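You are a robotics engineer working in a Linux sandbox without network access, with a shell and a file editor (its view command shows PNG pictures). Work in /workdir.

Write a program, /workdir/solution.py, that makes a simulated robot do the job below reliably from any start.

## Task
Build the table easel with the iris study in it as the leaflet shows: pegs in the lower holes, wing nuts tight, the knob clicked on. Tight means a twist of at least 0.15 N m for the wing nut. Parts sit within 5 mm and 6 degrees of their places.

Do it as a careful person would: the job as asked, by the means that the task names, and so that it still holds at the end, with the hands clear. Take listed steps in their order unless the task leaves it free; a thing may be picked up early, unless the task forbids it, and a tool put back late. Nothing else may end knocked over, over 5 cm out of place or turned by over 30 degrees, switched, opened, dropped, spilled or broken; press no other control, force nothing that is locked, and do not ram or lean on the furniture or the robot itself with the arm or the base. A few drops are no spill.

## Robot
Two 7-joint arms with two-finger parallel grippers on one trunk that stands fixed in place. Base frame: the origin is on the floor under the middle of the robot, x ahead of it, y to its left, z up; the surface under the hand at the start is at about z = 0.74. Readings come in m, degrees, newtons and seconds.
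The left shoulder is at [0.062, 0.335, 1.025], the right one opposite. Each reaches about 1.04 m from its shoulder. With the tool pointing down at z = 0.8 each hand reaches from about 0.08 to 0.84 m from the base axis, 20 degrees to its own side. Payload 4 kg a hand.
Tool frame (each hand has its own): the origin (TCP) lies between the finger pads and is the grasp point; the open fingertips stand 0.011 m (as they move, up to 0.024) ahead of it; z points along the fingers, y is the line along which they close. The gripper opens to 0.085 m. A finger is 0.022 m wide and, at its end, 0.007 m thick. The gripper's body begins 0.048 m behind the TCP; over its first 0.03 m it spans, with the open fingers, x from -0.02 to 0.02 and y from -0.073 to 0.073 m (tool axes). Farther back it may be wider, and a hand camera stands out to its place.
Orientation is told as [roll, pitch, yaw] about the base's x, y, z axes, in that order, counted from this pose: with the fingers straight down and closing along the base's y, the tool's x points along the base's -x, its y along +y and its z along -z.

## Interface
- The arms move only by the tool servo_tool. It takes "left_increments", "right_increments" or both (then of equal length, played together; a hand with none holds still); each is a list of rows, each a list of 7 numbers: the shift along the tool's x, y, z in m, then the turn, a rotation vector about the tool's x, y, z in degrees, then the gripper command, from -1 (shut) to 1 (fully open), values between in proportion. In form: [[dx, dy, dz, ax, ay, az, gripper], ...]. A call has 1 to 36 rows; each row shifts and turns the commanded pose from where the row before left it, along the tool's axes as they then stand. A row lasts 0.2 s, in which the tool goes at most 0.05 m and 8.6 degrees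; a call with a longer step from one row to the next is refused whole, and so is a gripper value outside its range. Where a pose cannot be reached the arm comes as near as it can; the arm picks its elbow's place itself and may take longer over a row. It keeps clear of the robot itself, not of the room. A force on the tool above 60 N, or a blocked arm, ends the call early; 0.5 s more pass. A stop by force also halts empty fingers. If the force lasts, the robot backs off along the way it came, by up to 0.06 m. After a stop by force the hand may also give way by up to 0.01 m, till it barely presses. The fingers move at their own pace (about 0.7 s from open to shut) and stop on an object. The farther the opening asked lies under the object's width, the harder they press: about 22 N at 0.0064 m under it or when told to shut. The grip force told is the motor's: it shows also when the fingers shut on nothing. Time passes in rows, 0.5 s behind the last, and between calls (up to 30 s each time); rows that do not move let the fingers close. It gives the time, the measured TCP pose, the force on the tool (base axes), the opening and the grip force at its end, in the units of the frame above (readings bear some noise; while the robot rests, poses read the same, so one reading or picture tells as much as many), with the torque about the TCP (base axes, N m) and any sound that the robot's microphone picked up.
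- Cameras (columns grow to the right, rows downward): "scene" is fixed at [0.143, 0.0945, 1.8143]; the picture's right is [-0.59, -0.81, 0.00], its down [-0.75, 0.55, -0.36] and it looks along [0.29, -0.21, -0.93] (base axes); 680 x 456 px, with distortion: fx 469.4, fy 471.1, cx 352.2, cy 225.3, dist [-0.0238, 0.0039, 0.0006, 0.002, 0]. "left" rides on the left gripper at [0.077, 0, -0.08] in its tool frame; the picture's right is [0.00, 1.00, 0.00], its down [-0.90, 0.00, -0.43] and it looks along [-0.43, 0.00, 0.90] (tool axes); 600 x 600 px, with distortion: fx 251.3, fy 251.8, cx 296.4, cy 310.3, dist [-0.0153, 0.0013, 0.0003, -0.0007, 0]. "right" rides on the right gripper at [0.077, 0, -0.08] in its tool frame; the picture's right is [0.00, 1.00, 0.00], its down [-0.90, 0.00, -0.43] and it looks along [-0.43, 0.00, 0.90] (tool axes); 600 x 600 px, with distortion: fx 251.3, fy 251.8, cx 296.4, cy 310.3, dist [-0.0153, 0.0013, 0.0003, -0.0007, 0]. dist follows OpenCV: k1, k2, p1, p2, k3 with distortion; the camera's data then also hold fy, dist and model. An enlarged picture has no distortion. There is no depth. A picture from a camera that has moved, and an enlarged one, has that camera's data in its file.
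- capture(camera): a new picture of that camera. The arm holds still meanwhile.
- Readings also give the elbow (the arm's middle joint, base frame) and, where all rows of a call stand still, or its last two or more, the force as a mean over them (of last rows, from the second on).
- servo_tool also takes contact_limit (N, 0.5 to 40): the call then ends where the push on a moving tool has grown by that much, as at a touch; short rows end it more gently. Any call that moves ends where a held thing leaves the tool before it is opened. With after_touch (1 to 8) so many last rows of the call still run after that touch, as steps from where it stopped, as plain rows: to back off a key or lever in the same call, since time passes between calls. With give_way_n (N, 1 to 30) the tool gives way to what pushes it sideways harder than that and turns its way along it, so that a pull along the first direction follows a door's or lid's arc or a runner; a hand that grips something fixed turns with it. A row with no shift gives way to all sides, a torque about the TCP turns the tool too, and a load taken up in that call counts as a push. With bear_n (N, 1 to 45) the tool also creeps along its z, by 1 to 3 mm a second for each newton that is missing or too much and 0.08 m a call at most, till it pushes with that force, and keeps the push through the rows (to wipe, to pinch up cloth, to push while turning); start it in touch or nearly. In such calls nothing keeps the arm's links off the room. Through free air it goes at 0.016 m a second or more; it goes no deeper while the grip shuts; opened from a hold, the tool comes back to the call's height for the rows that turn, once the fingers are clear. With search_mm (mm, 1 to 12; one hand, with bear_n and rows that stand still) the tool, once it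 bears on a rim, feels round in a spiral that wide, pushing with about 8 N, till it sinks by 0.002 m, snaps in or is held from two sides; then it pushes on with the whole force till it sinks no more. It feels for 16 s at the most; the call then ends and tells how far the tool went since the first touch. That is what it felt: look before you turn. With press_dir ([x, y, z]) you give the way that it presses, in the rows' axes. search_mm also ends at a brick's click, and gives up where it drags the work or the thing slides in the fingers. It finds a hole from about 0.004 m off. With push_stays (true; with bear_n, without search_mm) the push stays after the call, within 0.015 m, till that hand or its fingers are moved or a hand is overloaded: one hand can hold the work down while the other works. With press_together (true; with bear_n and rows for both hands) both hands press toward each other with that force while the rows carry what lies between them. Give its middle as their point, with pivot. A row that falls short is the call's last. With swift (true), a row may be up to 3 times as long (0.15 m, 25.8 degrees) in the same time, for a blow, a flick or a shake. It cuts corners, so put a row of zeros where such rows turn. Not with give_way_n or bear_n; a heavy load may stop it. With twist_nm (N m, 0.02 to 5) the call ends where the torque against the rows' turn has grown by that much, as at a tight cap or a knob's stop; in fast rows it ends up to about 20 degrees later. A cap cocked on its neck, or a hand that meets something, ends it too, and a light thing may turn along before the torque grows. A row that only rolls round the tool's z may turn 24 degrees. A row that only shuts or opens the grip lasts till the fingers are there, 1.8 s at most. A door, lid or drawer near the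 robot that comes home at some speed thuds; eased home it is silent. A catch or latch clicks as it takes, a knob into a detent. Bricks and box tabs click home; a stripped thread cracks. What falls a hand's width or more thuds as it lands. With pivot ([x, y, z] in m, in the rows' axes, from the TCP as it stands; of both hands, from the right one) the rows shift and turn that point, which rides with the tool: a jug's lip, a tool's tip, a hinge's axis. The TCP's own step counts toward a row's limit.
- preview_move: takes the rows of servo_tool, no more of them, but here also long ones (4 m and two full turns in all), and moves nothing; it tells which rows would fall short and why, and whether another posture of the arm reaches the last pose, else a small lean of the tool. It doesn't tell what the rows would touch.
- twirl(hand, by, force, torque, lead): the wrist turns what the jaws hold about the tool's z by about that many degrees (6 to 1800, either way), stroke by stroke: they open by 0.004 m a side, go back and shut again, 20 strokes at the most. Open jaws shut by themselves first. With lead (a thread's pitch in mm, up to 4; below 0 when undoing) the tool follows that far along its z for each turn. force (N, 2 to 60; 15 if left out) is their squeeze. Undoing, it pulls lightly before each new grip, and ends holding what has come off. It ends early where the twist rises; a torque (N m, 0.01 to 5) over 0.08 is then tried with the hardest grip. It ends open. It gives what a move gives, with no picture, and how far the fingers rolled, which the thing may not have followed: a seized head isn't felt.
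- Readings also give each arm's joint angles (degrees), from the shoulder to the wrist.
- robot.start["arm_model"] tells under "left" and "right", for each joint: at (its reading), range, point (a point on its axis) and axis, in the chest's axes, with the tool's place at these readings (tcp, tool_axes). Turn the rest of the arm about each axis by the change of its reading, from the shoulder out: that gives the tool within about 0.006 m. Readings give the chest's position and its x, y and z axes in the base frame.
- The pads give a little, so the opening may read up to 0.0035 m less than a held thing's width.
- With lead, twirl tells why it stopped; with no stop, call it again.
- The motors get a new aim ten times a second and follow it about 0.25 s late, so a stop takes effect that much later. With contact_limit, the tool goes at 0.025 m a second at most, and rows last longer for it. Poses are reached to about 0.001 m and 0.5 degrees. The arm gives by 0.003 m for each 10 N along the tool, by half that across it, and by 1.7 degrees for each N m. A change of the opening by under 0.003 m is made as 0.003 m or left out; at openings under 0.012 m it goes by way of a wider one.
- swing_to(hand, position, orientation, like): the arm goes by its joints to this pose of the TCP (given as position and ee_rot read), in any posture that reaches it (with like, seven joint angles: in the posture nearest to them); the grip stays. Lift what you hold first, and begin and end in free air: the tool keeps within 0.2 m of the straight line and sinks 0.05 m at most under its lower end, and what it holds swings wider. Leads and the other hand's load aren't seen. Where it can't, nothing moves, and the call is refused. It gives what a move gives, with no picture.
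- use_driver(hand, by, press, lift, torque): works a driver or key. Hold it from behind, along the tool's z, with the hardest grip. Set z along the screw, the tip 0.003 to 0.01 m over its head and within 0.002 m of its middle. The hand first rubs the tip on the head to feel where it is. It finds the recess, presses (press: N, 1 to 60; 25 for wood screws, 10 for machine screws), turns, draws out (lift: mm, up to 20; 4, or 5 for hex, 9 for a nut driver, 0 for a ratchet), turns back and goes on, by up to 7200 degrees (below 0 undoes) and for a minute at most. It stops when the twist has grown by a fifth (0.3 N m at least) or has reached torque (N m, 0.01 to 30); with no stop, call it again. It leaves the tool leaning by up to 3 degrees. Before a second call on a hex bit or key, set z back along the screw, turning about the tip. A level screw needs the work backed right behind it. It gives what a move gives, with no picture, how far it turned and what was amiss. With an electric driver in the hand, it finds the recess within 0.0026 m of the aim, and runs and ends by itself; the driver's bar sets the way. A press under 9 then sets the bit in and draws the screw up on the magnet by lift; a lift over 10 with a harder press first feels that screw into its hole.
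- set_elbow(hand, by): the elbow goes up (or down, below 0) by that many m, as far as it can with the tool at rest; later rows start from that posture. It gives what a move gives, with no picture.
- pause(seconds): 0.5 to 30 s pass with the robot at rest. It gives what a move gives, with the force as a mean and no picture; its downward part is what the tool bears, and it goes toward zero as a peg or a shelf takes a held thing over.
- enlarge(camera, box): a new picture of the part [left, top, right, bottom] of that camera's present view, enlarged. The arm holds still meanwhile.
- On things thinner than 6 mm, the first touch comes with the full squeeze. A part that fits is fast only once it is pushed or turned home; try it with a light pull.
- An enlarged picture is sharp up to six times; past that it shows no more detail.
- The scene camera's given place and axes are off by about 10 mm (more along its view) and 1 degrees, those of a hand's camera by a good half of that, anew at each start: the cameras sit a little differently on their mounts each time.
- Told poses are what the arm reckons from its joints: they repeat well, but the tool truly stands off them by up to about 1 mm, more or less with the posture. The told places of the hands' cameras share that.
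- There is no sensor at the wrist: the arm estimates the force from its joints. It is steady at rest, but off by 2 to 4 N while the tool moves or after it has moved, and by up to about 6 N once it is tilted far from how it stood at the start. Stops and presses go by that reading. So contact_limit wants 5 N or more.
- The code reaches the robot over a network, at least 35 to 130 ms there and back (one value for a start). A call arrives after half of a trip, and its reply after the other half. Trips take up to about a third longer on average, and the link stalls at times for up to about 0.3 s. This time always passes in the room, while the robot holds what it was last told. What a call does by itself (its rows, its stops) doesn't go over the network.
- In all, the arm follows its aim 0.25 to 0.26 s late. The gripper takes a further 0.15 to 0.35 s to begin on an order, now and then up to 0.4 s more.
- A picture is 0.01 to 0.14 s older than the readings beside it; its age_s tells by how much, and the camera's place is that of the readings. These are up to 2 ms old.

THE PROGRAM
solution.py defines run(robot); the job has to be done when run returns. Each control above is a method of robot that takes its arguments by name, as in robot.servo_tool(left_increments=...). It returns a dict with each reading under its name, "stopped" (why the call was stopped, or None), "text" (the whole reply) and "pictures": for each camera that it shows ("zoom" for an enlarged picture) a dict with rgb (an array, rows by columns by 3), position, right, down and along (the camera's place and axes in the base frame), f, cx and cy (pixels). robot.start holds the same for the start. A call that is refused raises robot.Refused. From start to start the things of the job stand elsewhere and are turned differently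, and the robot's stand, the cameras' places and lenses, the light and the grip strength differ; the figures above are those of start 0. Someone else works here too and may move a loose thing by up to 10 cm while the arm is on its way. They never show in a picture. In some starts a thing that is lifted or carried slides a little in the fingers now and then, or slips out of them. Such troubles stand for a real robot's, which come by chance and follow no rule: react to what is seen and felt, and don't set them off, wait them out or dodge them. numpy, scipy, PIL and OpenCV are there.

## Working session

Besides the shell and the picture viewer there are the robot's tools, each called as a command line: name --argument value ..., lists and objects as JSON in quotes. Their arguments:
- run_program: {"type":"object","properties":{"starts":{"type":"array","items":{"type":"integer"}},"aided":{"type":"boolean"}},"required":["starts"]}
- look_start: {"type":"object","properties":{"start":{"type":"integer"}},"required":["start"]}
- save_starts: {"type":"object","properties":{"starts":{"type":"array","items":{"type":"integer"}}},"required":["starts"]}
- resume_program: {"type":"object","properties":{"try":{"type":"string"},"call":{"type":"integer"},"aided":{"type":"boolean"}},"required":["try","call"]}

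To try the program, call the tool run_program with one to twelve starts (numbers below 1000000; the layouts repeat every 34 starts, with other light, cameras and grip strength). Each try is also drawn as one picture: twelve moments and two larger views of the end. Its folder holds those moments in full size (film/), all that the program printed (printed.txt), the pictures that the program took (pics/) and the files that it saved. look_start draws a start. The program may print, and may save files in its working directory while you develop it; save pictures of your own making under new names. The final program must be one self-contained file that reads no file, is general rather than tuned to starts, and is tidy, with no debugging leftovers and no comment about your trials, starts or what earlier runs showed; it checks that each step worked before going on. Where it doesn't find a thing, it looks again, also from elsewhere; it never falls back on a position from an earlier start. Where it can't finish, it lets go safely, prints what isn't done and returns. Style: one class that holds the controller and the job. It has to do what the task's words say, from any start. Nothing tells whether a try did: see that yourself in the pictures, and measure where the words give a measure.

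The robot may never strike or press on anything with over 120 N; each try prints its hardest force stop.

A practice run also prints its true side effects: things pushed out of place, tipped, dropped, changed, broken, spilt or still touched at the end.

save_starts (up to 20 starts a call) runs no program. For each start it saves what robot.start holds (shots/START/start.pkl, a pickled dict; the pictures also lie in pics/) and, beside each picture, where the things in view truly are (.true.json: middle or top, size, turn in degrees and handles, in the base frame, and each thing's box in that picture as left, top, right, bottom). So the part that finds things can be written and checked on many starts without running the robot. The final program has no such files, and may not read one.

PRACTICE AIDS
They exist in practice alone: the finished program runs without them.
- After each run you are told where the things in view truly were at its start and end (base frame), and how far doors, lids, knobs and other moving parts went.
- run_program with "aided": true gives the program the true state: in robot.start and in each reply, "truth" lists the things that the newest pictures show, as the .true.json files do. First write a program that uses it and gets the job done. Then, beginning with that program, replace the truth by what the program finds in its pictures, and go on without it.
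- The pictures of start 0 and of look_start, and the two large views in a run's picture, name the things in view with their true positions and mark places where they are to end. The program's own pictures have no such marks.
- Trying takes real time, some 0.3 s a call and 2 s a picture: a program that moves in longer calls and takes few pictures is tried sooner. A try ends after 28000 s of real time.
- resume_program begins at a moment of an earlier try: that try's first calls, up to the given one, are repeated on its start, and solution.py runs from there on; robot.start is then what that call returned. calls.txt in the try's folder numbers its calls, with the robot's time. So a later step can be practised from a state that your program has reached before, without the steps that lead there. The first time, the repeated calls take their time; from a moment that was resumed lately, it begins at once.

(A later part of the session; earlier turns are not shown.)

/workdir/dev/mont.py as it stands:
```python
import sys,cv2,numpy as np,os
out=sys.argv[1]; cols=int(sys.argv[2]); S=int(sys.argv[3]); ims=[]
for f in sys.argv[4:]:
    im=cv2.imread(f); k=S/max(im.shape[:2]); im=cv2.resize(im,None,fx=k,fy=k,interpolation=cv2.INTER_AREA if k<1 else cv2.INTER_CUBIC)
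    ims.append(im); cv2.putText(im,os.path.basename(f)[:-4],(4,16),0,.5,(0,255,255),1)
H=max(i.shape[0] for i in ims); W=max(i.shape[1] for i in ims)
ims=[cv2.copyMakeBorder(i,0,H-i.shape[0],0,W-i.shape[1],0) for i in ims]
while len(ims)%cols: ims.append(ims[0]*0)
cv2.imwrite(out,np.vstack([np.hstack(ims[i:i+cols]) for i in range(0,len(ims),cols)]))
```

```bash
cd /workdir; cat src/p_look.py; sed -n 1,201p src/d_parts.py
```

```text
    # ------------------------------------------------------------ measuring in pictures

    def picture(self, hand, points=None, margin=12):
        """A new view from a hand's camera (from the scene camera for no hand), enlarged round the points."""
        lens = hand.lens if hand else self.scene
        mount = hand.mount if hand else self.scene_mount
        lens.pose = (self.tool(hand) @ hand.camera if hand else lens.told) @ mount
        size = lens.size
        if points is not None:
            uv = np.clip(project(lens, points), 0, size - 1)
            share = float(np.clip(((np.ptp(uv, axis=0) + 2 * margin) / size).max(), 1 / 5, 1))
        if points is None or share > 0.9:
            view = make_view(self.call('capture', camera=lens.camera)['pictures'][lens.camera], lens.camera)
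        else:
            low = np.clip((uv.min(0) + uv.max(0) - share * size) / 2, 0, size * (1 - share))
            box = np.concatenate([low, low + share * size]).astype(int).tolist()
            view = make_view(self.call('enlarge', camera=lens.camera, box=box)['pictures']['zoom'], lens.camera)
        view.hand, view.pose = hand, view.told @ mount
        if hand:
            hand.pictures += 1
            hand.camera = between(hand.camera, inverse(self.tool(hand)) @ view.told, 1 / hand.pictures)
            view.tool = view.told @ inverse(hand.camera)
        view.blockers = [(CHEST[None], np.eye(4), 0.0)]
        for each in self.hands:
            boxes = hand_boxes(float(self.reading(each, 'opening')))
            view.blockers += ([(boxes[:9], self.tool(each), 0.0)] if each is hand
                              else as_blockers(self.arm_boxes(each), -0.008))
        return view

    def adjust(self, views, groups, reach, shown=None, cover=None, without=None):
        """Fits groups of parts to the views; each group is (parts, pivot, spreads in mm and degrees).

        The result tells the new poses, and for each part how many samples were in sight and matched.
        reach is how far off, in metres, the parts may appear at first.
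        """
        parts = list({id(part): part for members, _, _ in groups for part in members}.values())
        spreads = np.array([spread for _, _, spread in groups], float) * ([MM] * 3 + [np.pi / 180] * 3)
        free, starts = spreads > 0, [view.pose for view in views]
        pivots = [(pivot, inverse(pivot)) for _, pivot, _ in groups]
        poses = {}

        def arrange(numbers):
            sixes = np.zeros(spreads.shape)
            sixes[free] = numbers
            poses.update({id(part): part.pose for part in parts})
            for (members, _, _), (pivot, back), six in zip(groups[::-1], pivots[::-1], sixes[::-1]):
                motion = pivot @ nudge(six) @ back
                poses.update({id(part): motion @ poses[id(part)] for part in members})
            return [(part, view, start, part.sort.form, poses[id(part)]) for view, start in zip(views, starts)
                    for part in shown or parts]

        def others(part, _):
            return [(each.sort.form.solids, poses.get(id(each), each.pose), -0.0004) for each in self.parts
                    if each is not part and each is not without and each.pose is not None
                    and np.linalg.norm(each.pose[:3, 3] - part.pose[:3, 3]) < 0.35]

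        near = np.median([np.linalg.norm(apply(p.pose, p.sort.form.middle) - starts[0][:3, 3]) for p in shown or parts])
        widest = float(np.clip(reach * views[0].f / near, 3, 30))
        reaches = [r for r in (widest, widest / 2, widest / 4) if r > 3] + [3, 2]
        result = fit(arrange, spreads[free] if cover is None else cover + np.diag(spreads[free] ** 2), reaches, others)
        sights = arrange(result.numbers)
        result.poses = {key: rigid(pose) for key, pose in poses.items()}
        result.score = result.count * (result.share - 0.4)
        result.seen = {id(part): (0, 0.0) for part in parts}
        for (part, *_), (count, share) in zip(sights, result.support):
            before = result.seen[id(part)]
            result.seen[id(part)] = (before[0] + count, (before[0] * before[1] + count * share) / max(before[0] + count, 1))
        return result

    def accept(self, result):
        """Takes over the poses that a fit has found."""
        for part in self.parts:
            part.pose = result.poses.get(id(part), part.pose)
        if self.done:
            self.site = self.parts[0].pose

    def refit(self, views, parts, pivot, spread, starts, reach):
        """Fits a rigid group of parts from where it is thought to be and from other starts, and keeps what fits best."""
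        homes, best = [part.pose for part in parts], None
        for start in [np.eye(4), *starts]:
            for part, home in zip(parts, homes):
                part.pose = pivot @ start @ inverse(pivot) @ home
            result = self.adjust(views, [(parts, pivot @ start, spread)], reach)
            if best is None or result.score > best.score + 3 + 0.1 * abs(best.score):
                best = result
        self.accept(best)
        return best

    def find_easel(self, view, point):
        """Fits the easel to a view; it may have been shoved a little, or turned about a point."""
        starts = [start for side in (-1, 1) for start in (shift(x=0.005 * side), shift(y=0.005 * side), turn('z', 3 * side))]
        result = self.refit([view], self.built(), frame(self.site[:3, :3], point), (3, 3, 1, 0, 0, 2), starts, 0.005)
        if result.count > 40 and result.share < 0.4:
            raise Trouble('the easel is not where it was')


# ---------------------------------------------------------------- the parts

def pair(make):
    """What make gives for the left and for the right side, in one list."""
    return [thing for side in (-1, 1) for thing in make(side)]


def bores(radius, height):
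    return pair(lambda s: ring((70 * s, 0, 0), 2, radius, -1, True) + ring((70 * s, 0, height), 2, radius, 1, True))


def slot(floor=-1):
    return block(25, 11, (floor, 60))


def kind(form, tone, rests, grips, turns=1, heavy=False):
    """A kind of part.

    rests names the axes that may point up as it lies loose, the usual one first. grips lists the
    closing axis and the block between the pads, with 'round' where they touch it along a line only.
    Turned about its z by a turns-th of a circle, it is the same.
    """
    ups = {'z': np.eye(4), '-z': turn('x', 180), 'y': turn('x', 90), '-y': turn('x', -90),
           'x': turn('y', -90), '-x': turn('y', 90)}
    lying = []
    for name in rests.split():
        outline = apply(ups[name], corners(form.bounds))
        lying.append(shift(*-outline.mean(0)[:2], -outline[:, 2].min()) @ ups[name])
    return Record(form=form, tone=tone, rests=lying, layings=[(rest, np.eye(4)) for rest in lying], grips=grips,
                  heavy=heavy, grasps=None,
                  small=np.ptp(form.bounds, axis=1).max() < 0.04,
                  alike=np.array([turn('z', 360 * i / turns) for i in range(turns)]))


WING = [(6.5, 1.65), (11.9, 4.1), (16.8, 12.9), (15.9, 17.8), (11.3, 17.8), (6.2, 10.1)]
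KINDS = {
    'sole': kind(shape([block(210, 50, (0, 28))],
                       [slot(8)] + pair(lambda s: [block((70 * s - 15.5, 70 * s + 15.5), 60, (12, 40))])),
                 'dark', 'z -z y', [('y', block(100, 50, (0, 28))), ('z', block(100, 50, (0, 28)))], 2, heavy=True),
    'foot': kind(shape([block(30, (-85, 75), (0, 20)), block(30, 72, (0, 52))],
                       [block(40, 51, (-1, 12)), block(19, 19, (-1, 60))], [(0, -66, 20, 32.5, 4)],
                       ring((0, -66, 33.5), 2, 3.3, 1) + ring((0, -66, 20), 2, 4, 1, convex=False), fillet=0.6),
                 'light', 'z x -x -z', [('x', block(30, 72, (12, 52))), ('y', block(30, 72, (20, 52)))]),
    'upright': kind(shape([block(18, 18, (0, 178))], [], [(0, 0, 178, 201, 3)],
                          pair(lambda s: ring((0, 9 * s, 58), 1, 4.4, s, True) + ring((0, 9 * s, 86), 1, 4.4, s, True))
                          + ring((0, 0, 201), 2, 2, 1), fillet=0.3),
                    'light', '-y x', [('x', block(18, 18, (0, 178))), ('y', block(18, 18, (0, 178)))], 2),
    'peg': kind(shape(rods=[(0, 0, 0, 19, 7), (0, 0, -16, 0, 4)], extra=[block(4, 4, (-17, 20))],
                      lines=ring((0, 0, 0), 2, 7, -1) + ring((0, 0, 20), 2, 6, 1) + ring((0, 0, -17), 2, 3, -1)),
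                'dark', 'y -z', [('x', block(14, 14, (0, 19)), 'round')], 12),
    'trough': kind(shape([block(176, 34, (0, 16))], [block(116, 24, (5, 30))], lines=bores(4.6, 16), fillet=0.3),
                   'light', 'z -z y', [('y', block(176, 34, (0, 16))), ('z', block(176, 34, (0, 16)))], 2),
    'ledge': kind(shape([block(190, (-40, 18), (0, 16))], [slot(), block(108, (-28, -14.4), (5, 30))]
                        + pair(lambda s: [block((70 * s - 9.5, 70 * s + 9.5), 19, 60)]), fillet=0.3),
                  'light', 'z -z y -y', [('y', block(190, (-40, 18), (0, 16))), ('z', block(190, (-40, 18), (0, 16)))]),
    'rail': kind(shape([block(176, 28.5, (0, 12))], [slot()], lines=bores(3.87, 12), fillet=0.3),
                 'light', 'z y', [('y', block(176, 28.5, (0, 12))), ('z', block(176, 28.5, (0, 12)))], 2),
    'nut': kind(shape(rods=[(0, 0, 0, 9.15, 6.5)],
                      extra=pair(lambda s: [block(sorted((6.5 * s, 12.8 * s)), 2.5, (3, 12)),
                                            block(sorted((10.2 * s, 16.9 * s)), 2.5, (9, 17.8))]),
                      lines=ring((0, 0, 0), 2, 6.5, -1) + ring((0, 0, 9.15), 2, 6.5, 1)
                      + pair(lambda s: plate([(s * x, z) for x, z in WING][::s], 2.5))),
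                'brass', 'y z', [], 2),
    'mast': kind(shape([block(24, 10, (0, 248))], [], [(0, 0, 248, 257, 3)], ring((0, 0, 257), 2, 2.5, 1), fillet=0.7),
                 'light', 'x y', [('y', block(24, 10, (0, 248))), ('x', block(24, 10, (0, 248)))], 2),
    'study': kind(shape([block(100, 12, (0, 147))], fillet=0.3),
                  'paper', 'z -y y x -x', [('y', block(100, 12, (121, 147)))]),
    'clamp': kind(shape([block(52, (-35, 12), (0, 18))], [block(25.5, 11.5, 60), block(60, (-28.6, -13.5), (-1, 5))],
                        fillet=0.7),
                  'light', 'z -z y -y x -x', [('x', block(52, (-35, 12), (0, 18))), ('y', block(52, (-35, 12), (0, 18))),
                                              ('z', block(52, (-35, 12), (0, 18)))]),
    'knob': kind(shape(rods=[(0, 0, 0, 13, 11)], extra=[block(8, 8, (0, 16))],
                       lines=ring((0, 0, 0), 2, 11, -1), contours=ring((0, 0, 13), 2, 11, 1)),
                 'dark', 'z -z y', [('x', block(22, 22, (0, 13)), 'round')], 12),
}
FINGER_ROOM = 0.007
WEAK = 3.5

# Let go on its side, a wing nut may tip onto its wings. From a lean it rights itself on its base.
NUT_PITCH = 31
KINDS['nut'].rests.append(KINDS['nut'].rests[0] @ about((0, -0.0065, 0.00915), turn('x', NUT_PITCH)))
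KINDS['nut'].layings = [(KINDS['nut'].rests[1], about((0, -0.0065 * side, 0), turn('x', 32 * side)))
                        for side in (0, 1, -1)] + KINDS['nut'].layings[:1]


def block_pinches(sort):
    """Yields the pinches of a part's grips: the pose of the fingertips' middle, the width and the cost."""
    for name, box, *touch in sort.grips:
        closing = 'xyz'.index(name)
        short, long = sorted({0, 1, 2} - {closing}, key=lambda a: box[a, 1] - box[a, 0])
        if touch:
            short, long = 1 - closing, 2
        size = box[:, 1] - box[:, 0]
        spots = np.tile(box.mean(1), (int(size[long] / 0.002) + 1, 1 if touch else int(size[short] / 0.002) + 1, 1))
        spots[..., long] += np.linspace(-0.48, 0.48, spots.shape[0])[:, None] * size[long]
        spots[..., short] += 0 if touch else np.linspace(-0.45, 0.45, spots.shape[1]) * size[short]
        spots = spots.reshape(-1, 3)
        full = min(len(spots), 11 if touch else 110)
        pace, brim = np.clip(size[long] / 8, 0.0015, 0.012), 0.003 if touch else 1e-9
        for angle in np.radians(np.arange(0, 360, 15)):
            z = np.cos(angle) * np.eye(3)[long] + np.sin(angle) * np.eye(3)[short]
            rotation = np.stack([np.cross(np.eye(3)[closing], z), np.eye(3)[closing], z], 1)
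            depths = [np.sign(z[short]) * (size[short] / 2 - spare - 0.011 * abs(z[long]))
                      for spare in (0.0022, 0.006, 0.013, 0.022)] if abs(z[short]) > 0.01 else [0.0]
            for depth, along in itertools.product(depths, np.arange(-size[long] / 2 - 0.006, size[long] / 2 + 0.01, pace)):
                tip = box.mean(1) + depth * np.eye(3)[short] + along * np.eye(3)[long]
                seen = (spots - tip) @ rotation
                held = np.clip(np.min([0.011 - np.abs(seen[:, 0]), -seen[:, 2], seen[:, 2] + 0.034], 0) / brim, 0, 1)
                if held.sum() >= (3.5 if touch else 0.45 * min(full, 60)):
                    lever = np.linalg.norm(np.delete(held @ spots / held.sum() - sort.form.middle, closing))
                    yield (frame(rotation, tip), size[closing],
                           2 * (1 - min(held.sum() / full, 1)) + (lever / (0.012 if sort.heavy else 0.09)) ** 2)


def corner_pinches(mouth, gap):
    """Yields the leaning pinches that dip a corner of the pads into a gap, with its mouth's y along the closing."""
    for lean in np.radians([30, 45, 60, -30, -45, -60]):
        depth = min((gap - 0.0032) * abs(np.sin(2 * lean)) / 2, 0.0058)
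        yield (mouth @ shift(-depth / np.tan(2 * lean), 0, -depth) @ turn('y', -np.degrees(lean))
               @ shift(0.011 * np.sign(lean)) @ frame(FINGERS_DOWN))


def wall_pinches(x, y, z, gap, width):
    """Yields the pinches, lengthwise, from a gap in a part's top; they serve where a plain one is out of reach."""
    for side in (-1, 1):
        for pinch in corner_pinches(shift(side * x * MM, y * MM, z * MM) @ turn('z', 90), gap * MM):
            yield pinch, width * MM, WEAK


def nut_pinches():
    """Yields the pinches of a wing nut: its boss from above or by its faces, and its wing tips."""
    yield frame(FINGERS_DOWN, (0, 0, 0.0027)), 0.013, 0.0
    for side in (0, 180):
        tips = turn('z', side) @ frame([[0, 1, 0], [0, 0, -1], [-1, 0, 0]], (0, 0, 0.0135))
        for (pitch, depth, cost), lean in itertools.product(((0, 0.0056, 0), (NUT_PITCH, 0.0024, 1.5)), range(-60, 61, 15)):
            margin = depth / (np.cos(np.radians(lean)) + abs(np.sin(np.radians(lean))))
            yield (tips @ turn('y', lean - pitch) @ shift(np.sign(lean) * (0.011 - margin), 0, margin), 0.034,
                   min(cost + (lean / 30) ** 2, 3.9))
        for pinch in corner_pinches(turn('z', side) @ shift(0, 0.00125, 0.0046) @ turn('x', -90), 0.0118):
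            yield pinch, 0.0092, WEAK


def grasps_of(sort):
    """All the ways to pinch a kind of part: tool poses in its frame, widths, the hand's boxes and costs."""
    if sort.grasps is not None:
        return sort.grasps
    special = {'nut': nut_pinches(), 'ledge': wall_pinches(74.5, -21.2, 16, 13.6, 41),
               'sole': wall_pinches(33.5, 0, 28, 11, 42)}
    pinches = [*block_pinches(sort), *(pinch for name in special if KINDS[name] is sort for pinch in special[name])]
    found = [(pinch @ shift(0, 0, -fingertip(width)) @ turn('z', flip), width, cost)
             for pinch, width, cost in pinches for flip in (0, 180)]
    tools, widths, costs = map(np.array, zip(*found))
    boxes = np.array([hand_boxes(w, FINGER_ROOM) for w in np.unique(widths)])[np.unique(widths, return_inverse=True)[1]]
    fine = (costs < 4) & (clearance(placed(boxes, tools), placed(sort.form.body, np.eye(4))[0], 0.001) > -0.0003)
    fine = np.nonzero(fine)[0][np.argsort(costs[fine], kind='stable')]
    copies = sort.alike[:max(len(sort.alike) // 2, 1)]
    index = np.repeat(fine, len(copies))
    sort.grasps = Record(tool=(copies @ tools[fine, None]).reshape(-1, 4, 4), width=widths[index],
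                         boxes=boxes[index], cost=costs[index])
    return sort.grasps


def step(name, seat, mates, leads, sights=(), stands=np.eye(4), slack=5.0):
    """A step of the leaflet, in the sole's frame and in mm.

    mates are the earlier steps whose parts take this one, each with the point where it enters. leads
    are the offsets that the part passes, counted back from its seat; sights its points that have to be seen.
    Within the slack of its seat, nothing is left that the part could catch on.
    """
    return Record(name=name, seat=shift(*np.array(seat) * MM) @ stands, leads=np.array(leads) * MM, slack=slack * MM,
                  mates=[(number, np.array(point) * MM) for number, point in mates], sights=np.array(sights) * MM)


SIDES = ((0, -70), (1, 70))
LEAFLET = (
    [step('sole', (0, 0, 0), [], [(0, 0, 70)])]
    + [step('foot', (x, 0, 0), [(0, (x, 0, 28))], [(0, 0, 22), (0, 0, 50)]) for _, x in SIDES]
    + [step('upright', (x, 0, 12), [(1 + i, (x, 0, 52))], [(0, 0, 46), (0, 0, 66)], [(0, 0, 0), (0, 0, -20)])
       for i, x in SIDES]
    + [step('peg', (x, -9, 70), [(3 + i, (x, -9, 70))], [(0, -23, 0), (0, -45, 0)], [(0, 0, -25)], turn('x', 90), 2.5)
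       for i, x in SIDES]
    + [step('trough', (0, -66, 20), [(1 + i, (x, -66, 33)) for i, x in SIDES], [(0, 0, 19), (0, -15, 45)]),
       step('ledge', (0, 0, 77), [(3 + i, (x, 0, 190)) for i, x in SIDES], [(0, 0, 142), (0, 0, 162)]),
       step('rail', (0, 0, 190), [(3 + i, (x, 0, 213)) for i, x in SIDES], [(0, 0, 29), (0, 0, 49)])]
    + [step('nut', (x, 0, 207.8), [(3 + i, (x, 0, 213))], [(0, 0, 12), (0, 0, 35)], slack=2.6) for i, x in SIDES]
    + [step('mast', (0, 0, 8), [(9, (0, 0, 202))], [(0, 0, 200), (0, 0, 220)], [(0, 0, 0), (0, 0, -20)]),
       step('study', (0, -21.2, 82), [(8, (0, -21.2, 93))], [(0, 0, 17), (0, -40, 35)]),
       step('clamp', (0, 0, 224), [(12, (0, 0, 256))], [(0, 0, 47), (0, 0, 67)], slack=2.6),
       step('knob', (0, 0, 256), [(12, (0, 0, 265))], [(0, 0, 15), (0, 0, 35)])])
STUDY = 13
PEGS = slice(5, 7)
PEG_CHECKS = (12, 16)

# How far a part may be off its seat: along x, y and z in mm, and about them in degrees.
PLAY = {'sole': (1.5, 1.5, 0.8, 0.15, 0.15, 0.6), 'foot': (0.35, 0.35, 0.05, 0, 0, 0.5),
        'upright': (0.5, 0.5, 0.1, 0.4, 0.4, 1.5), 'peg': (1, 1, 1, 0, 0, 0), 'trough': (0.7, 0.7, 0.2, 0, 0, 0.4),
        'ledge': (1, 1, 0.5, 0.7, 0.4, 0.5), 'rail': (1.5, 1.5, 0.2, 0.3, 0.2, 0.6), 'nut': (1, 1, 0.5, 0, 0, 5),
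        'mast': (0.5, 0.5, 0.1, 0.3, 0.3, 2), 'study': (3, 0.6, 0.5, 1, 0.3, 0.6), 'clamp': (1.5, 1.5, 1, 2, 1, 1.5),
        'knob': (1.5, 1.5, 1, 0, 0, 0)}
```

```bash
cd /workdir; python3 dev/mont.py /tmp/m.jpg 3 520 runs/045_start12/f0604_hold_mast.jpg runs/045_start12/f0608_meas_mast.jpg runs/045_start12/f0615_meas_mast.jpg runs/045_start9/f0820_meas_mast.jpg runs/045_start14/f0738_meas_mast.jpg runs/045_start10/f0643_meas_mast.jpg
```

```text
(no output)
```

View /tmp/m.jpg

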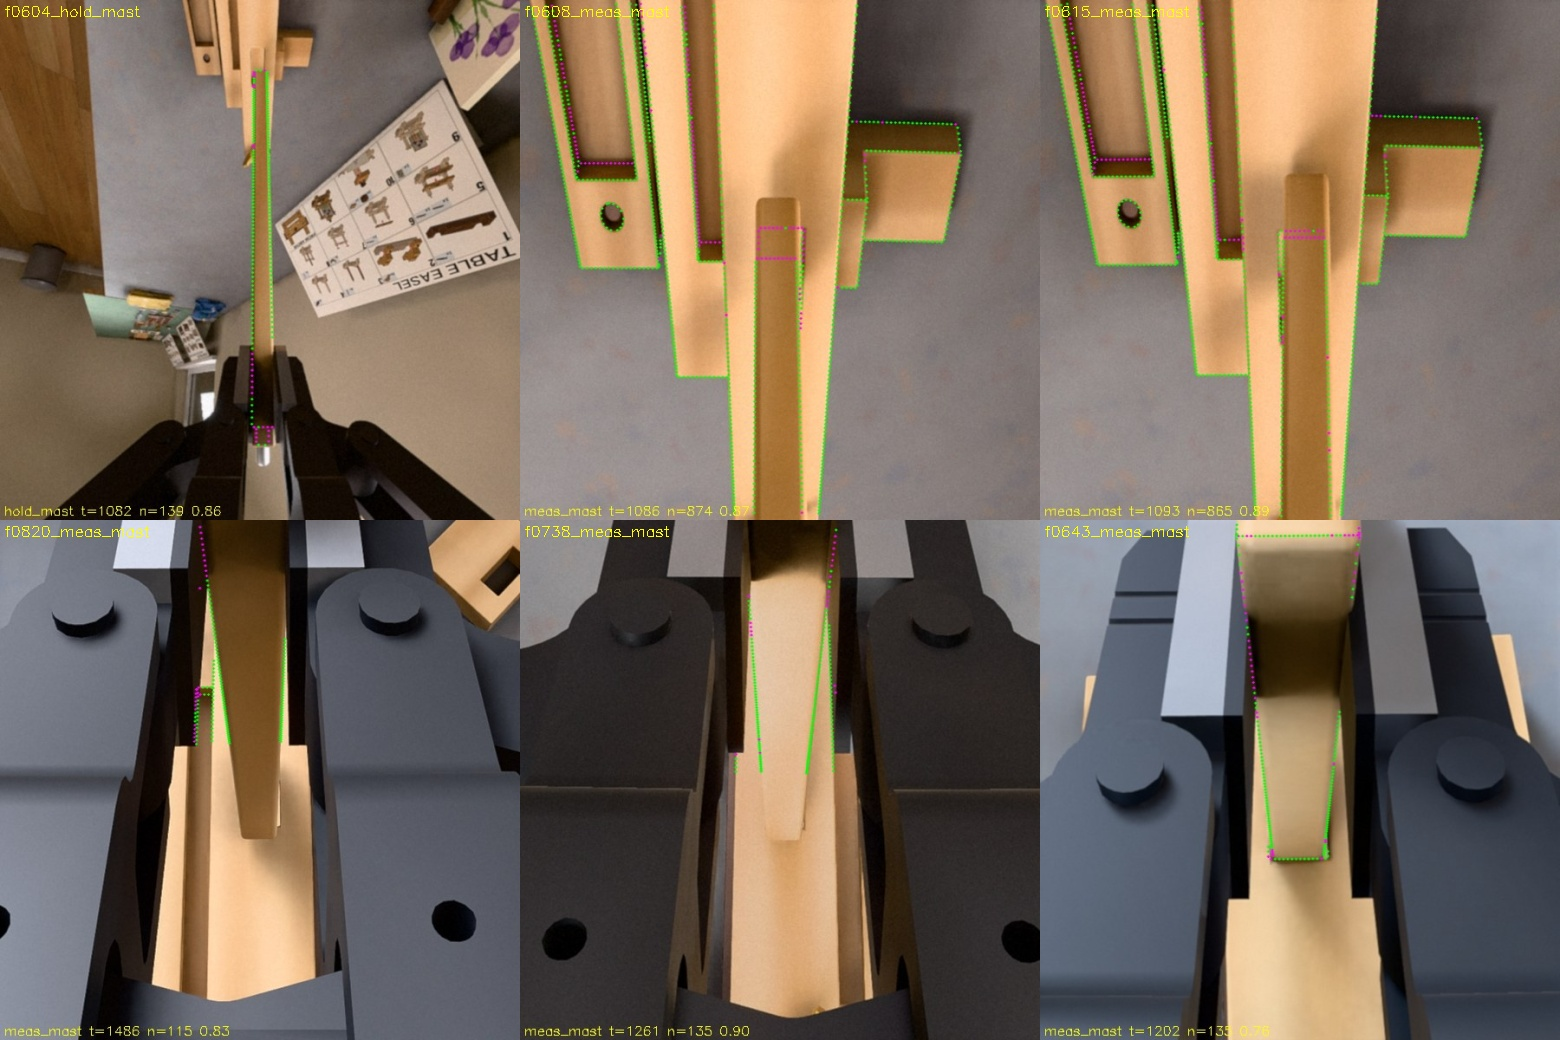

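```bash
cd /workdir; grep -n "TRUE\|PLAN\|With\|PUSHER\|pushed" runs/045_start9/printed.txt | awk -F: '$1>150' | sed -E 's/^[0-9]+://; s/  +/ /g; s/\[ /[/g; s/ w [0-9]+ .*//; s/cpu.*//' | awk '/PLAN 5 /{p=1} p' | cut -c1-110 | head -150
```

```text
(no output)
```

```bash
cd /workdir; grep "TRUE ledge\|PLAN.*seat\|With\|PUSHER\|pushed" runs/045_start9/printed.txt | sed -E 's/  +/ /g; s/\[ /[/g; s/ w [0-9]+ .*//; s/cpu.*//; s/TRUE ledge//' | cut -c1-100 | sed -n 7,130p
```

```text
[391 #229] PLAN 5 peg right seat 3.91
[423 #254]  peg [-71.2 -10.3 68.7 2.8 87. ]
[423 #254] PLAN 6 peg right seat 4.28
[462 #274]  peg [68.1 -22.9 68.9 0.4 90. ]
[467 #280]  peg [68.8 -11.8 68.7 7. 86. ]
[469 #282] PLAN 7 trough left seat 0.68
[543 #333] PLAN 8 ledge left seat 4.15
[585 #359]  peg [-68.9 -10.9 69.8 2.3 87. ]
[589 #360]  peg [-68.8 -10.9 68.8 2.3 87. ]
[592 #364] PLAN 9 rail right seat 1.96
[656 #405] PLAN 10 nut left seat 1.23
With 11 parts in place: the nut slipped out of the fingers.
[899 #510] PLAN 11 nut right seat 0.67
With 11 parts in place: the nut does not go into its seat.
[999 #598] PLAN 11 nut right seat 0.78
[1006 #599]  peg [-71. -14. 70.8 4.1 85. ]
[1006 #599]  peg [69.8 -15.2 70.8 9.1 84. ]
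[1018 #608]  peg [-71. -14.3 69. 4.1 85. ]
[1018 #608]  peg [69.9 -15.6 69. 9.1 84. ]
[1078 #650]  peg [68.9 -17.2 67.8 7.8 83. ]
[1113 #673]  peg [69. -18.6 67.8 10.8 81. ]
[1136 #681]  peg [-71.6 -17. 67.6 6.4 83. ]
[1136 #681]  peg [68.6 -20.7 66.5 12.4 79. ]
[1150 #686]  peg [-71.4 -18.1 66.4 6. 82. ]
[1150 #686]  peg [67.9 -22.1 65.3 14. 77. ]
With 12 parts in place: the right arm was stopped: stopped in row 1 (right hand): the held thing lef
[1207 #709]  peg [-71.9 -19.5 68.2 8. 80. ]
[1207 #709]  peg [68.9 -21. 67.2 15. 76. ]
[1214 #713]  peg [-71.6 -19.9 69.3 7.6 80. ]
[1214 #713]  peg [69.2 -22.3 68.3 14.6 76. ]
[1218 #716]  peg [69.2 -22.3 67.3 14.6 76. ]
[1220 #719] PUSHER 8 ('left', 0.06, 6.4, '(0.525,0.045,0.842) tilt 75 dir -62 camup -0.0') 
[1226 #720]  peg [-71.6 -20. 68.5 8.5 80. ]
[1226 #720]  peg [68.5 -22. 66.5 14.5 76. ]
[1240 #725]  peg [-68.5 -18.6 68.1 11.9 80. ]
[1240 #725]  peg [70.6 -10.5 68.1 12.9 80. ]
[1242 #726]  peg [-68.5 -18.6 67.1 11.9 80. ]
[1242 #726]  peg [70.6 -10.5 67.1 12.9 79. ]
[1242 #727] pushed; easel moved [1.11 13.22 -1.93] 3.18
[1242 #727]  peg [-71.7 -23.2 69.4 8.3 80. ]
[1242 #727]  peg [67.7 -23.7 69.4 9.3 79. ]
With 12 parts in place: the peg is not home.
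[1265 #735] PUSHER 8 ('left', 0.06, 6.5, '(0.531,0.036,0.842) tilt 75 dir -58 camup -0.0') 
[1281 #736]  peg [-70.7 -19.4 67.6 7.9 80. ]
[1281 #736]  peg [68.6 -20.9 67.6 8.9 79. ]
[1285 #738]  peg [-71.8 -23.5 69.5 8.4 80. ]
[1285 #738]  peg [67.6 -23.8 69.5 9.4 79. ]
[1287 #739]  peg [-70.3 -20.8 70.5 11.4 80. ]
[1287 #739]  peg [67.2 -11.8 73.5 -3.6 91. ]
[1289 #740]  peg [-70.3 -22.2 69.5 12.4 79. ]
[1289 #740]  peg [67.2 -13.2 70.5 2.4 82. ]
[1289 #741] pushed; easel moved [1.17 10.63 0.78] 2.49
[1289 #741]  peg [-71.1 -22.6 66.8 9.4 79. ]
[1289 #741]  peg [66.6 -20.8 67.8 -0.6 82. ]
With 12 parts in place: the peg is not home.
[1307 #747] PUSHER 8 ('left', 0.036, 4.4, '(0.532,0.033,0.831) tilt 75 dir -55 camup -0.0') 
[1323 #748]  peg [-71.1 -20.3 67.4 8.9 79. ]
[1323 #748]  peg [66.6 -19.8 68.4 -1.1 82. ]
[1328 #751]  peg [65.1 -20.7 69.7 -13.6 89. ]
[1330 #752]  peg [65. -22.2 65.7 3.4 74. ]
[1330 #753] pushed; easel moved [0.4 1.28 0.64] 0.46
[1330 #753]  peg [-71.4 -22.7 66.8 8.3 79. ]
[1330 #753]  peg [64.8 -22.4 65.8 3.3 74. ]
[1330 #753] PUSHER 8 ('left', 0.036, 3.0, '(0.630,0.142,0.832) tilt 75 dir -40 camup -0.0') 
[1334 #754]  peg [-71.4 -22.7 66.8 8.3 79. ]
[1334 #754]  peg [64.8 -22.4 65.8 3.3 74. ]
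[1340 #757]  peg [-70.8 -10.4 68.5 5.2 85. ]
[1341 #759] pushed; easel moved [0.14 6.71 -1.04] 2.11
[1341 #759]  peg [-71.7 -18.1 69.8 7.5 85. ]
[1341 #759]  peg [64. -22.7 66.8 4.5 73. ]
With 12 parts in place: the peg is not home.
[1362 #766] PUSHER 8 ('left', 0.036, 4.2, '(0.535,0.034,0.831) tilt 75 dir -57 camup -0.0') 
[1377 #767]  peg [-70.3 -15.7 69.5 7. 85. ]
[1377 #767]  peg [65.3 -21.3 66.5 4. 73. ]
[1383 #770]  peg [64. -23.6 65.1 6.2 70. ]
[1385 #772] pushed; easel moved [0.67 1.55 -0.03] 0.18
[1385 #772]  peg [-71. -17.6 69.6 8.2 84. ]
[1385 #772]  peg [63.2 -24.2 65.6 6.2 70. ]
[1385 #772] PUSHER 8 ('left', 0.036, 2.9, '(0.636,0.139,0.831) tilt 75 dir -42 camup -0.0') 
[1388 #773]  peg [-71. -17.6 69.6 8.2 84. ]
[1388 #773]  peg [63.2 -24.2 65.6 6.2 70. ]
[1394 #776]  peg [-72.3 -11.7 70.3 4.4 86. ]
[1394 #776]  peg [62.9 -27.7 60.3 -20.6 89. ]
[1396 #778] pushed; easel moved [0.17 2.93 -0.2 ] 1.1
[1396 #778]  peg [-71.4 -12.8 69.8 3.3 88. ]
[1396 #778]  peg [64. -28.2 59.8 -19.7 89. ]
With 12 parts in place: the peg is not home.
[1416 #785] PUSHER 8 ('left', 0.036, 4.2, '(0.535,0.034,0.832) tilt 75 dir -58 camup -0.0') 
[1431 #786]  peg [-71.1 -10.7 69. 3. 88. ]
[1431 #786]  peg [64.2 -26.8 59. -20. 89. ]
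[1438 #790]  peg [63. -28.6 59. -23.8 90. ]
[1440 #792] pushed; easel moved [-0.21 1.83 -0.03] 0.25
[1440 #792]  peg [-70.9 -13.1 69.1 3.2 88. ]
[1440 #792]  peg [63. -28.6 59.1 -23.8 90. ]
[1440 #792] PUSHER 8 ('left', 0.036, 2.8, '(0.639,0.138,0.832) tilt 75 dir -43 camup -0.0') 
[1444 #793]  peg [-70.9 -13.1 69.1 3.2 88. ]
[1444 #793]  peg [63. -28.6 59.1 -23.8 90. ]
[1449 #796]  peg [-71.4 -11.3 70.5 -1.7 90. ]
[1451 #798] pushed; easel moved [0.58 0.41 -0.76] 0.35
[1451 #798]  peg [-71.4 -12.1 70.8 -0.4 90. ]
[1451 #798]  peg [62.6 -28.2 59.8 -22.4 89. ]
[1451 #798] PLAN 12 mast left seat 2.61
With 12 parts in place: the mast does not go into its seat.
[1559 #883] PLAN 12 mast left seat 4.5
[1610 #919]  peg [-69.4 -22.2 70.1 2.1 89. ]
[1637 #946]  peg [-71.1 -22.8 69.1 3.2 89. ]
[1642 #951]  peg [-71.2 -22.4 70.1 3.1 89. ]
With 12 parts in place: the mast does not go into its seat.
[1668 #969] PLAN 12 mast left seat 6.71
[1678 #970]  peg [-70.6 -10.7 70.5 -0.1 89. ]
[1715 #992]  peg [-70.2 -10.5 68. -0. 89. ]
[1715 #992]  peg [63.7 -26.6 58.1 -23. 88. ]
With 13 parts in place: the mast is not seen in its seat.
[1728 #1000] PLAN 13 study left seat 2.59
[1738 #1001]  peg [-70.4 -11.3 69.5 0.2 89. ]
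[1738 #1001]  peg [63.5 -26.9 59.4 -22.8 88. ]
[1756 #1013]  peg [-68.6 -11.2 68. 0.2 89. ]
[1756 #1013]  peg [65.3 -26.8 57.9 -22.8 88. ]
[1771 #1026] PLAN 14 clamp left seat 1.05
[1787 #1035]  peg [-69.7 -11. 69. 0.2 89. ]
[1787 #1035]  peg [64.2 -26.5 59. -22.8 88. ]
[1800 #1045]  peg [-69.3 -10.9 68.1 0.1 89. ]
[1801 #1047] PLAN 15 knob left seat 1.45
[1805 #1048]  peg [-69.6 -11.3 69. 0.3 89. ]
```

```bash
cd /workdir; python3 dev/mont.py /tmp/m.jpg 3 520 runs/045_start5/f0759_easel.jpg runs/045_start5/f0763_easel.jpg runs/045_start9/f0721_easel.jpg runs/045_start9/f0727_easel.jpg runs/045_start9/f0755_easel.jpg runs/045_start9/f0792_easel.jpg; for s in 7 10 12 14 15; do echo "== $s"; grep "TRUE ledge\|PLAN.*seat\|With\|PUSHER\|pushed" runs/045_start$s/printed.txt | sed -E 's/  +/ /g; s/\[ /[/g; s/ w [0-9]+ .*//; s/cpu.*//; s/TRUE ledge//' | awk '/PLAN 9 /{p=1} p' | awk '/peg \[/{gsub(/[\[\]]/,""); k=($4<0)?"L":"R"; printf "%s%s/%s ", k,$5,$8; next} /PLAN/{printf "\n%s %s %s: ",$1,$4,$5; next} /PUSHER/{printf "\n  push: "; next} /pushed/{printf "(moved %s) ",$7; next} {printf " !! "}' ; echo; done
```

```text
== 7

[515 9 rail: 
[583 10 nut: L-11.8/87. L-12.8/86. L-12.1/87. L-12.9/86. R-12.9/86. R-12.6/86. L-13.9/86. 
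[780 11 nut: L-14./86. R-12.1/86. L-16.8/85. 
  push: R-12.4/86. L-16.8/85. (moved -0.27) R-12.2/88. L-16.2/85. 
  push: 
  push: R-12.2/88. L-16.2/85. R-10.7/88. R-10.7/87. (moved 5.32) R-13.3/87. L-14.8/86.  !! 
  push: R-11.8/87. L-13.7/86. R-10.6/89. (moved 0.98) R-11.4/90. L-14.5/86. 
  push: 
  push: R-11.4/90. L-14.5/86. L-11.6/89. (moved 1.86) R-12.6/90. L-12.8/90. 
[1028 12 mast: R-11.7/89. L-11.8/87.  !!  !! 
[1163 13 study: R-11.9/88. L-11.3/86. 
[1207 14 clamp: R-11.7/87. L-12.7/86. 
[1253 15 knob: 
  push: R-12.9/86. L-13.5/86. R-12.6/86. L-13.3/86. R-12./89. (moved 0.34) R-12.7/89. L-13.1/86. 
  push: 
  push: R-12.7/89. L-13.1/86. L-12.1/90. (moved 2.76) R-14./89. L-13.1/90. 
== 10

[526 9 rail: L-10.4/87. 
[595 10 nut:  !!  !!  !!  !! 
[954 11 nut: L-13./85. R-14.3/84. L-17.2/84. 
  push: L-15./84. R-14.1/84. L-15.7/84. R-15.3/84. R-10.3/87. (moved 1.32) L-15.5/84. R-10.4/87. 
  push: 
  push: L-15.5/84. R-10.4/87. L-9.8/88. L-10.2/89. (moved 0.24) L-10.4/89. R-10./87. 
[1149 12 mast: L-10.3/89. R-9.9/87. L-13.5/89. R-7./87. L-13.4/86. R-8.2/86. R-8.7/86. R-8.7/86. R-8.7/85. R-8.7/85. 
[1258 13 study: R-13.2/85. 
[1299 14 clamp: 
[1341 15 knob: 
  push: L-14.7/84. R-14./84. L-13.7/84. R-13.6/84. R-9.1/88. (moved 1.13) L-15.5/84. R-10.6/88. 
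  push: 
  push: L-15.5/84. R-10.6/88. L-11./87. R-10.3/88. R-10.3/88. (moved -0.03) L-11./87. R-10.2/88. 
== 12

[523 9 rail: 
[586 10 nut: L-10.9/86. R-12.6/85.  !!  !!  !! 
[846 11 nut: L-17.6/84. L-16.6/84. L-13.5/84. L-13.5/84. R-16.1/84. 
  push: L-17.3/84. R-15.9/84. L-19.5/84. R-19.1/84. R-12.8/90. R-13.8/89. (moved 2.24) L-17.9/84. R-12.8/89. 
  push: L-17.9/84. R-12.8/89. L-11.1/87. L-12.1/87. (moved 1.59) L-13.2/87. R-11.8/89. 
[1055 12 mast: R-9.8/86.  !! 
[1172 12 mast: L-12.1/86. R-11.9/86. 
[1225 13 study: L-11.3/86. R-11.6/86. 
[1266 14 clamp: 
[1312 15 knob: 
  push: L-12.4/86. R-12.6/86. R-10.8/88. R-10.8/88. (moved 0.08) L-12.5/86. R-10.5/88. 
  push: L-12.5/86. R-10.5/88. L-12./87. R-11.7/88. L-12./88. R-11.7/88. (moved 1.46) L-12.1/88. R-11.6/88. 
== 14

[569 9 rail:  !!  !! 
[727 10 nut: L-11.7/86. R-12.2/86. L-11.6/86. R-11.4/86. L-12.6/86.  !!  !! 
[978 11 nut: R-12.1/86. L-13.4/85. R-12.1/86. L-13.8/85. R-11.9/86. L-14.5/85. 
  push: R-12.4/86. L-16.7/84. R-12.4/86. L-16.4/84. R-11.1/88. (moved 0.23) R-11.4/89. L-16.4/84. 
  push: R-11.4/89. L-16.4/84. R-9.7/89. L-15.7/84. R-9.7/89. L-10.3/88. L-10.3/89. (moved -0.48) R-9.7/88. L-10.6/89. 
[1223 12 mast: L-10.7/86.  !! 
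[1341 12 mast:  !! 
[1462 12 mast: 
[1520 13 study: 
[1557 14 clamp: 
[1598 15 knob: 
  push: R-12.3/86. L-13.7/85. (moved -0.68) R-10.7/88. L-13.1/85. 
  push: R-10.7/88. L-13.1/85. L-10.9/88. L-11.3/89. (moved 0.27) R-10.3/87. L-10.6/89. 
== 15

[554 9 rail: L-9.6/86. 
[588 10 nut: L-9.9/86. R-25.7/86. L-11.3/86. L-9.2/86. L-9.2/86.  !! R-16.2/86. L-9.8/86. R-10./86. L-11.1/86. R-8.8/86. L-11.3/86. R-21.6/85. L-11.9/86. R-8.3/86. L-11.2/86.  !!  !!  !! 
[1033 11 nut: R-11.1/86. L-12.2/86. R-10.4/86. L-11.8/85. 
  push: R-11.2/86. L-17.4/84. (moved 0.09) R-10./88. L-15.5/84. 
  push: R-10./88. L-15.5/84. (moved -0.9) R-8.2/88. L-10.1/86. 
[1260 12 mast: R-9./86. 
[1316 13 study: L-10.4/86. 
[1362 14 clamp: 
[1392 15 knob: 
  push: 
  push: R-8.8/86. L-11.2/85. R-9./86. L-10.6/85. (moved 0.58) R-9.3/87. L-11.1/85. 
  push: R-9.3/87. L-11.1/85. (moved 0.06) R-8.7/87. L-9./87. [ WARN:0@0.019] global loadsave.cpp:275 findDecoder imread_('runs/045_start9/f0721_easel.jpg'): can't open/read file: check file path/integrity
Traceback (most recent call last):
  File "/workdir/dev/mont.py", line 4, in <module>
    im=cv2.imread(f); k=S/max(im.shape[:2]); im=cv2.resize(im,None,fx=k,fy=k,interpolation=cv2.INTER_AREA if k<1 else cv2.INTER_CUBIC)
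                              ^^^^^^^^
AttributeError: 'NoneType' object has no attribute 'shape'
```

View /tmp/m.jpg

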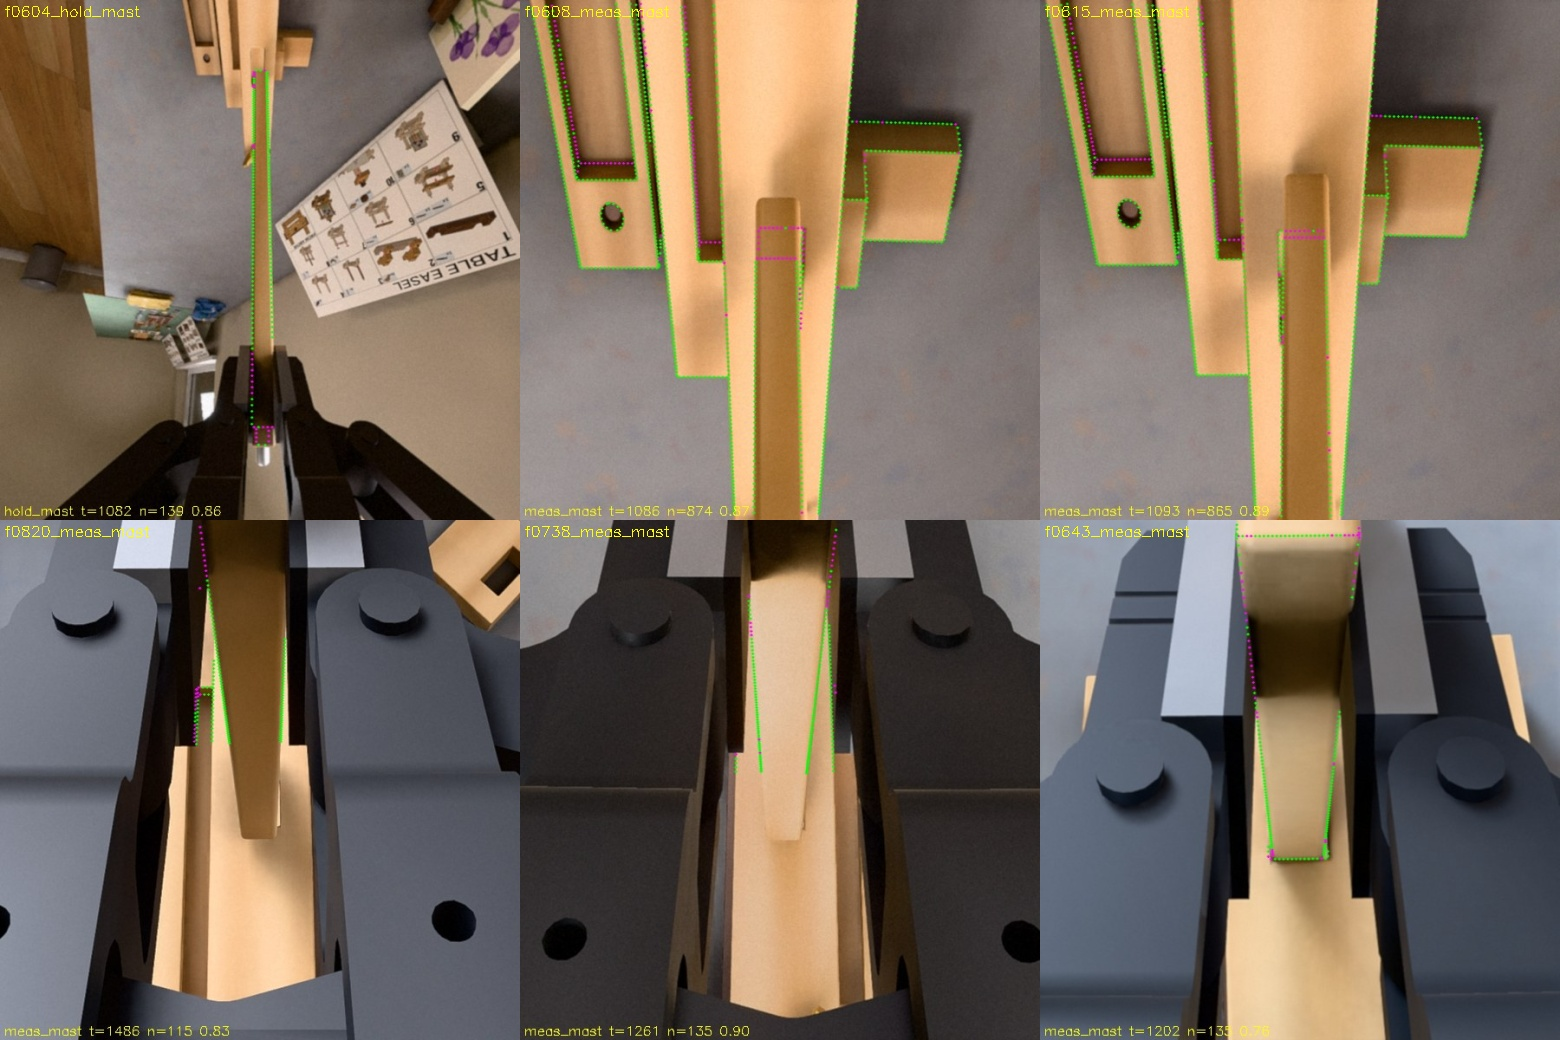

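```bash
cd /workdir; ls runs/045_start9/f07[2-9]*easel.jpg | tr '\n' ' '; python3 dev/mont.py /tmp/m.jpg 3 520 runs/045_start5/f0759_easel.jpg runs/045_start5/f0763_easel.jpg runs/045_start9/f0727_easel.jpg runs/045_start9/f0759_easel.jpg runs/045_start9/f0792_easel.jpg runs/045_start9/f0798_easel.jpg
```

```text
runs/045_start9/f0723_easel.jpg runs/045_start9/f0727_easel.jpg runs/045_start9/f0735_easel.jpg runs/045_start9/f0737_easel.jpg runs/045_start9/f0741_easel.jpg runs/045_start9/f0747_easel.jpg runs/045_start9/f0749_easel.jpg runs/045_start9/f0753_easel.jpg runs/045_start9/f0755_easel.jpg runs/045_start9/f0759_easel.jpg runs/045_start9/f0766_easel.jpg runs/045_start9/f0768_easel.jpg runs/045_start9/f0772_easel.jpg runs/045_start9/f0774_easel.jpg runs/045_start9/f0778_easel.jpg runs/045_start9/f0785_easel.jpg runs/045_start9/f0788_easel.jpg runs/045_start9/f0792_easel.jpg runs/045_start9/f0794_easel.jpg runs/045_start9/f0798_easel.jpg 
```

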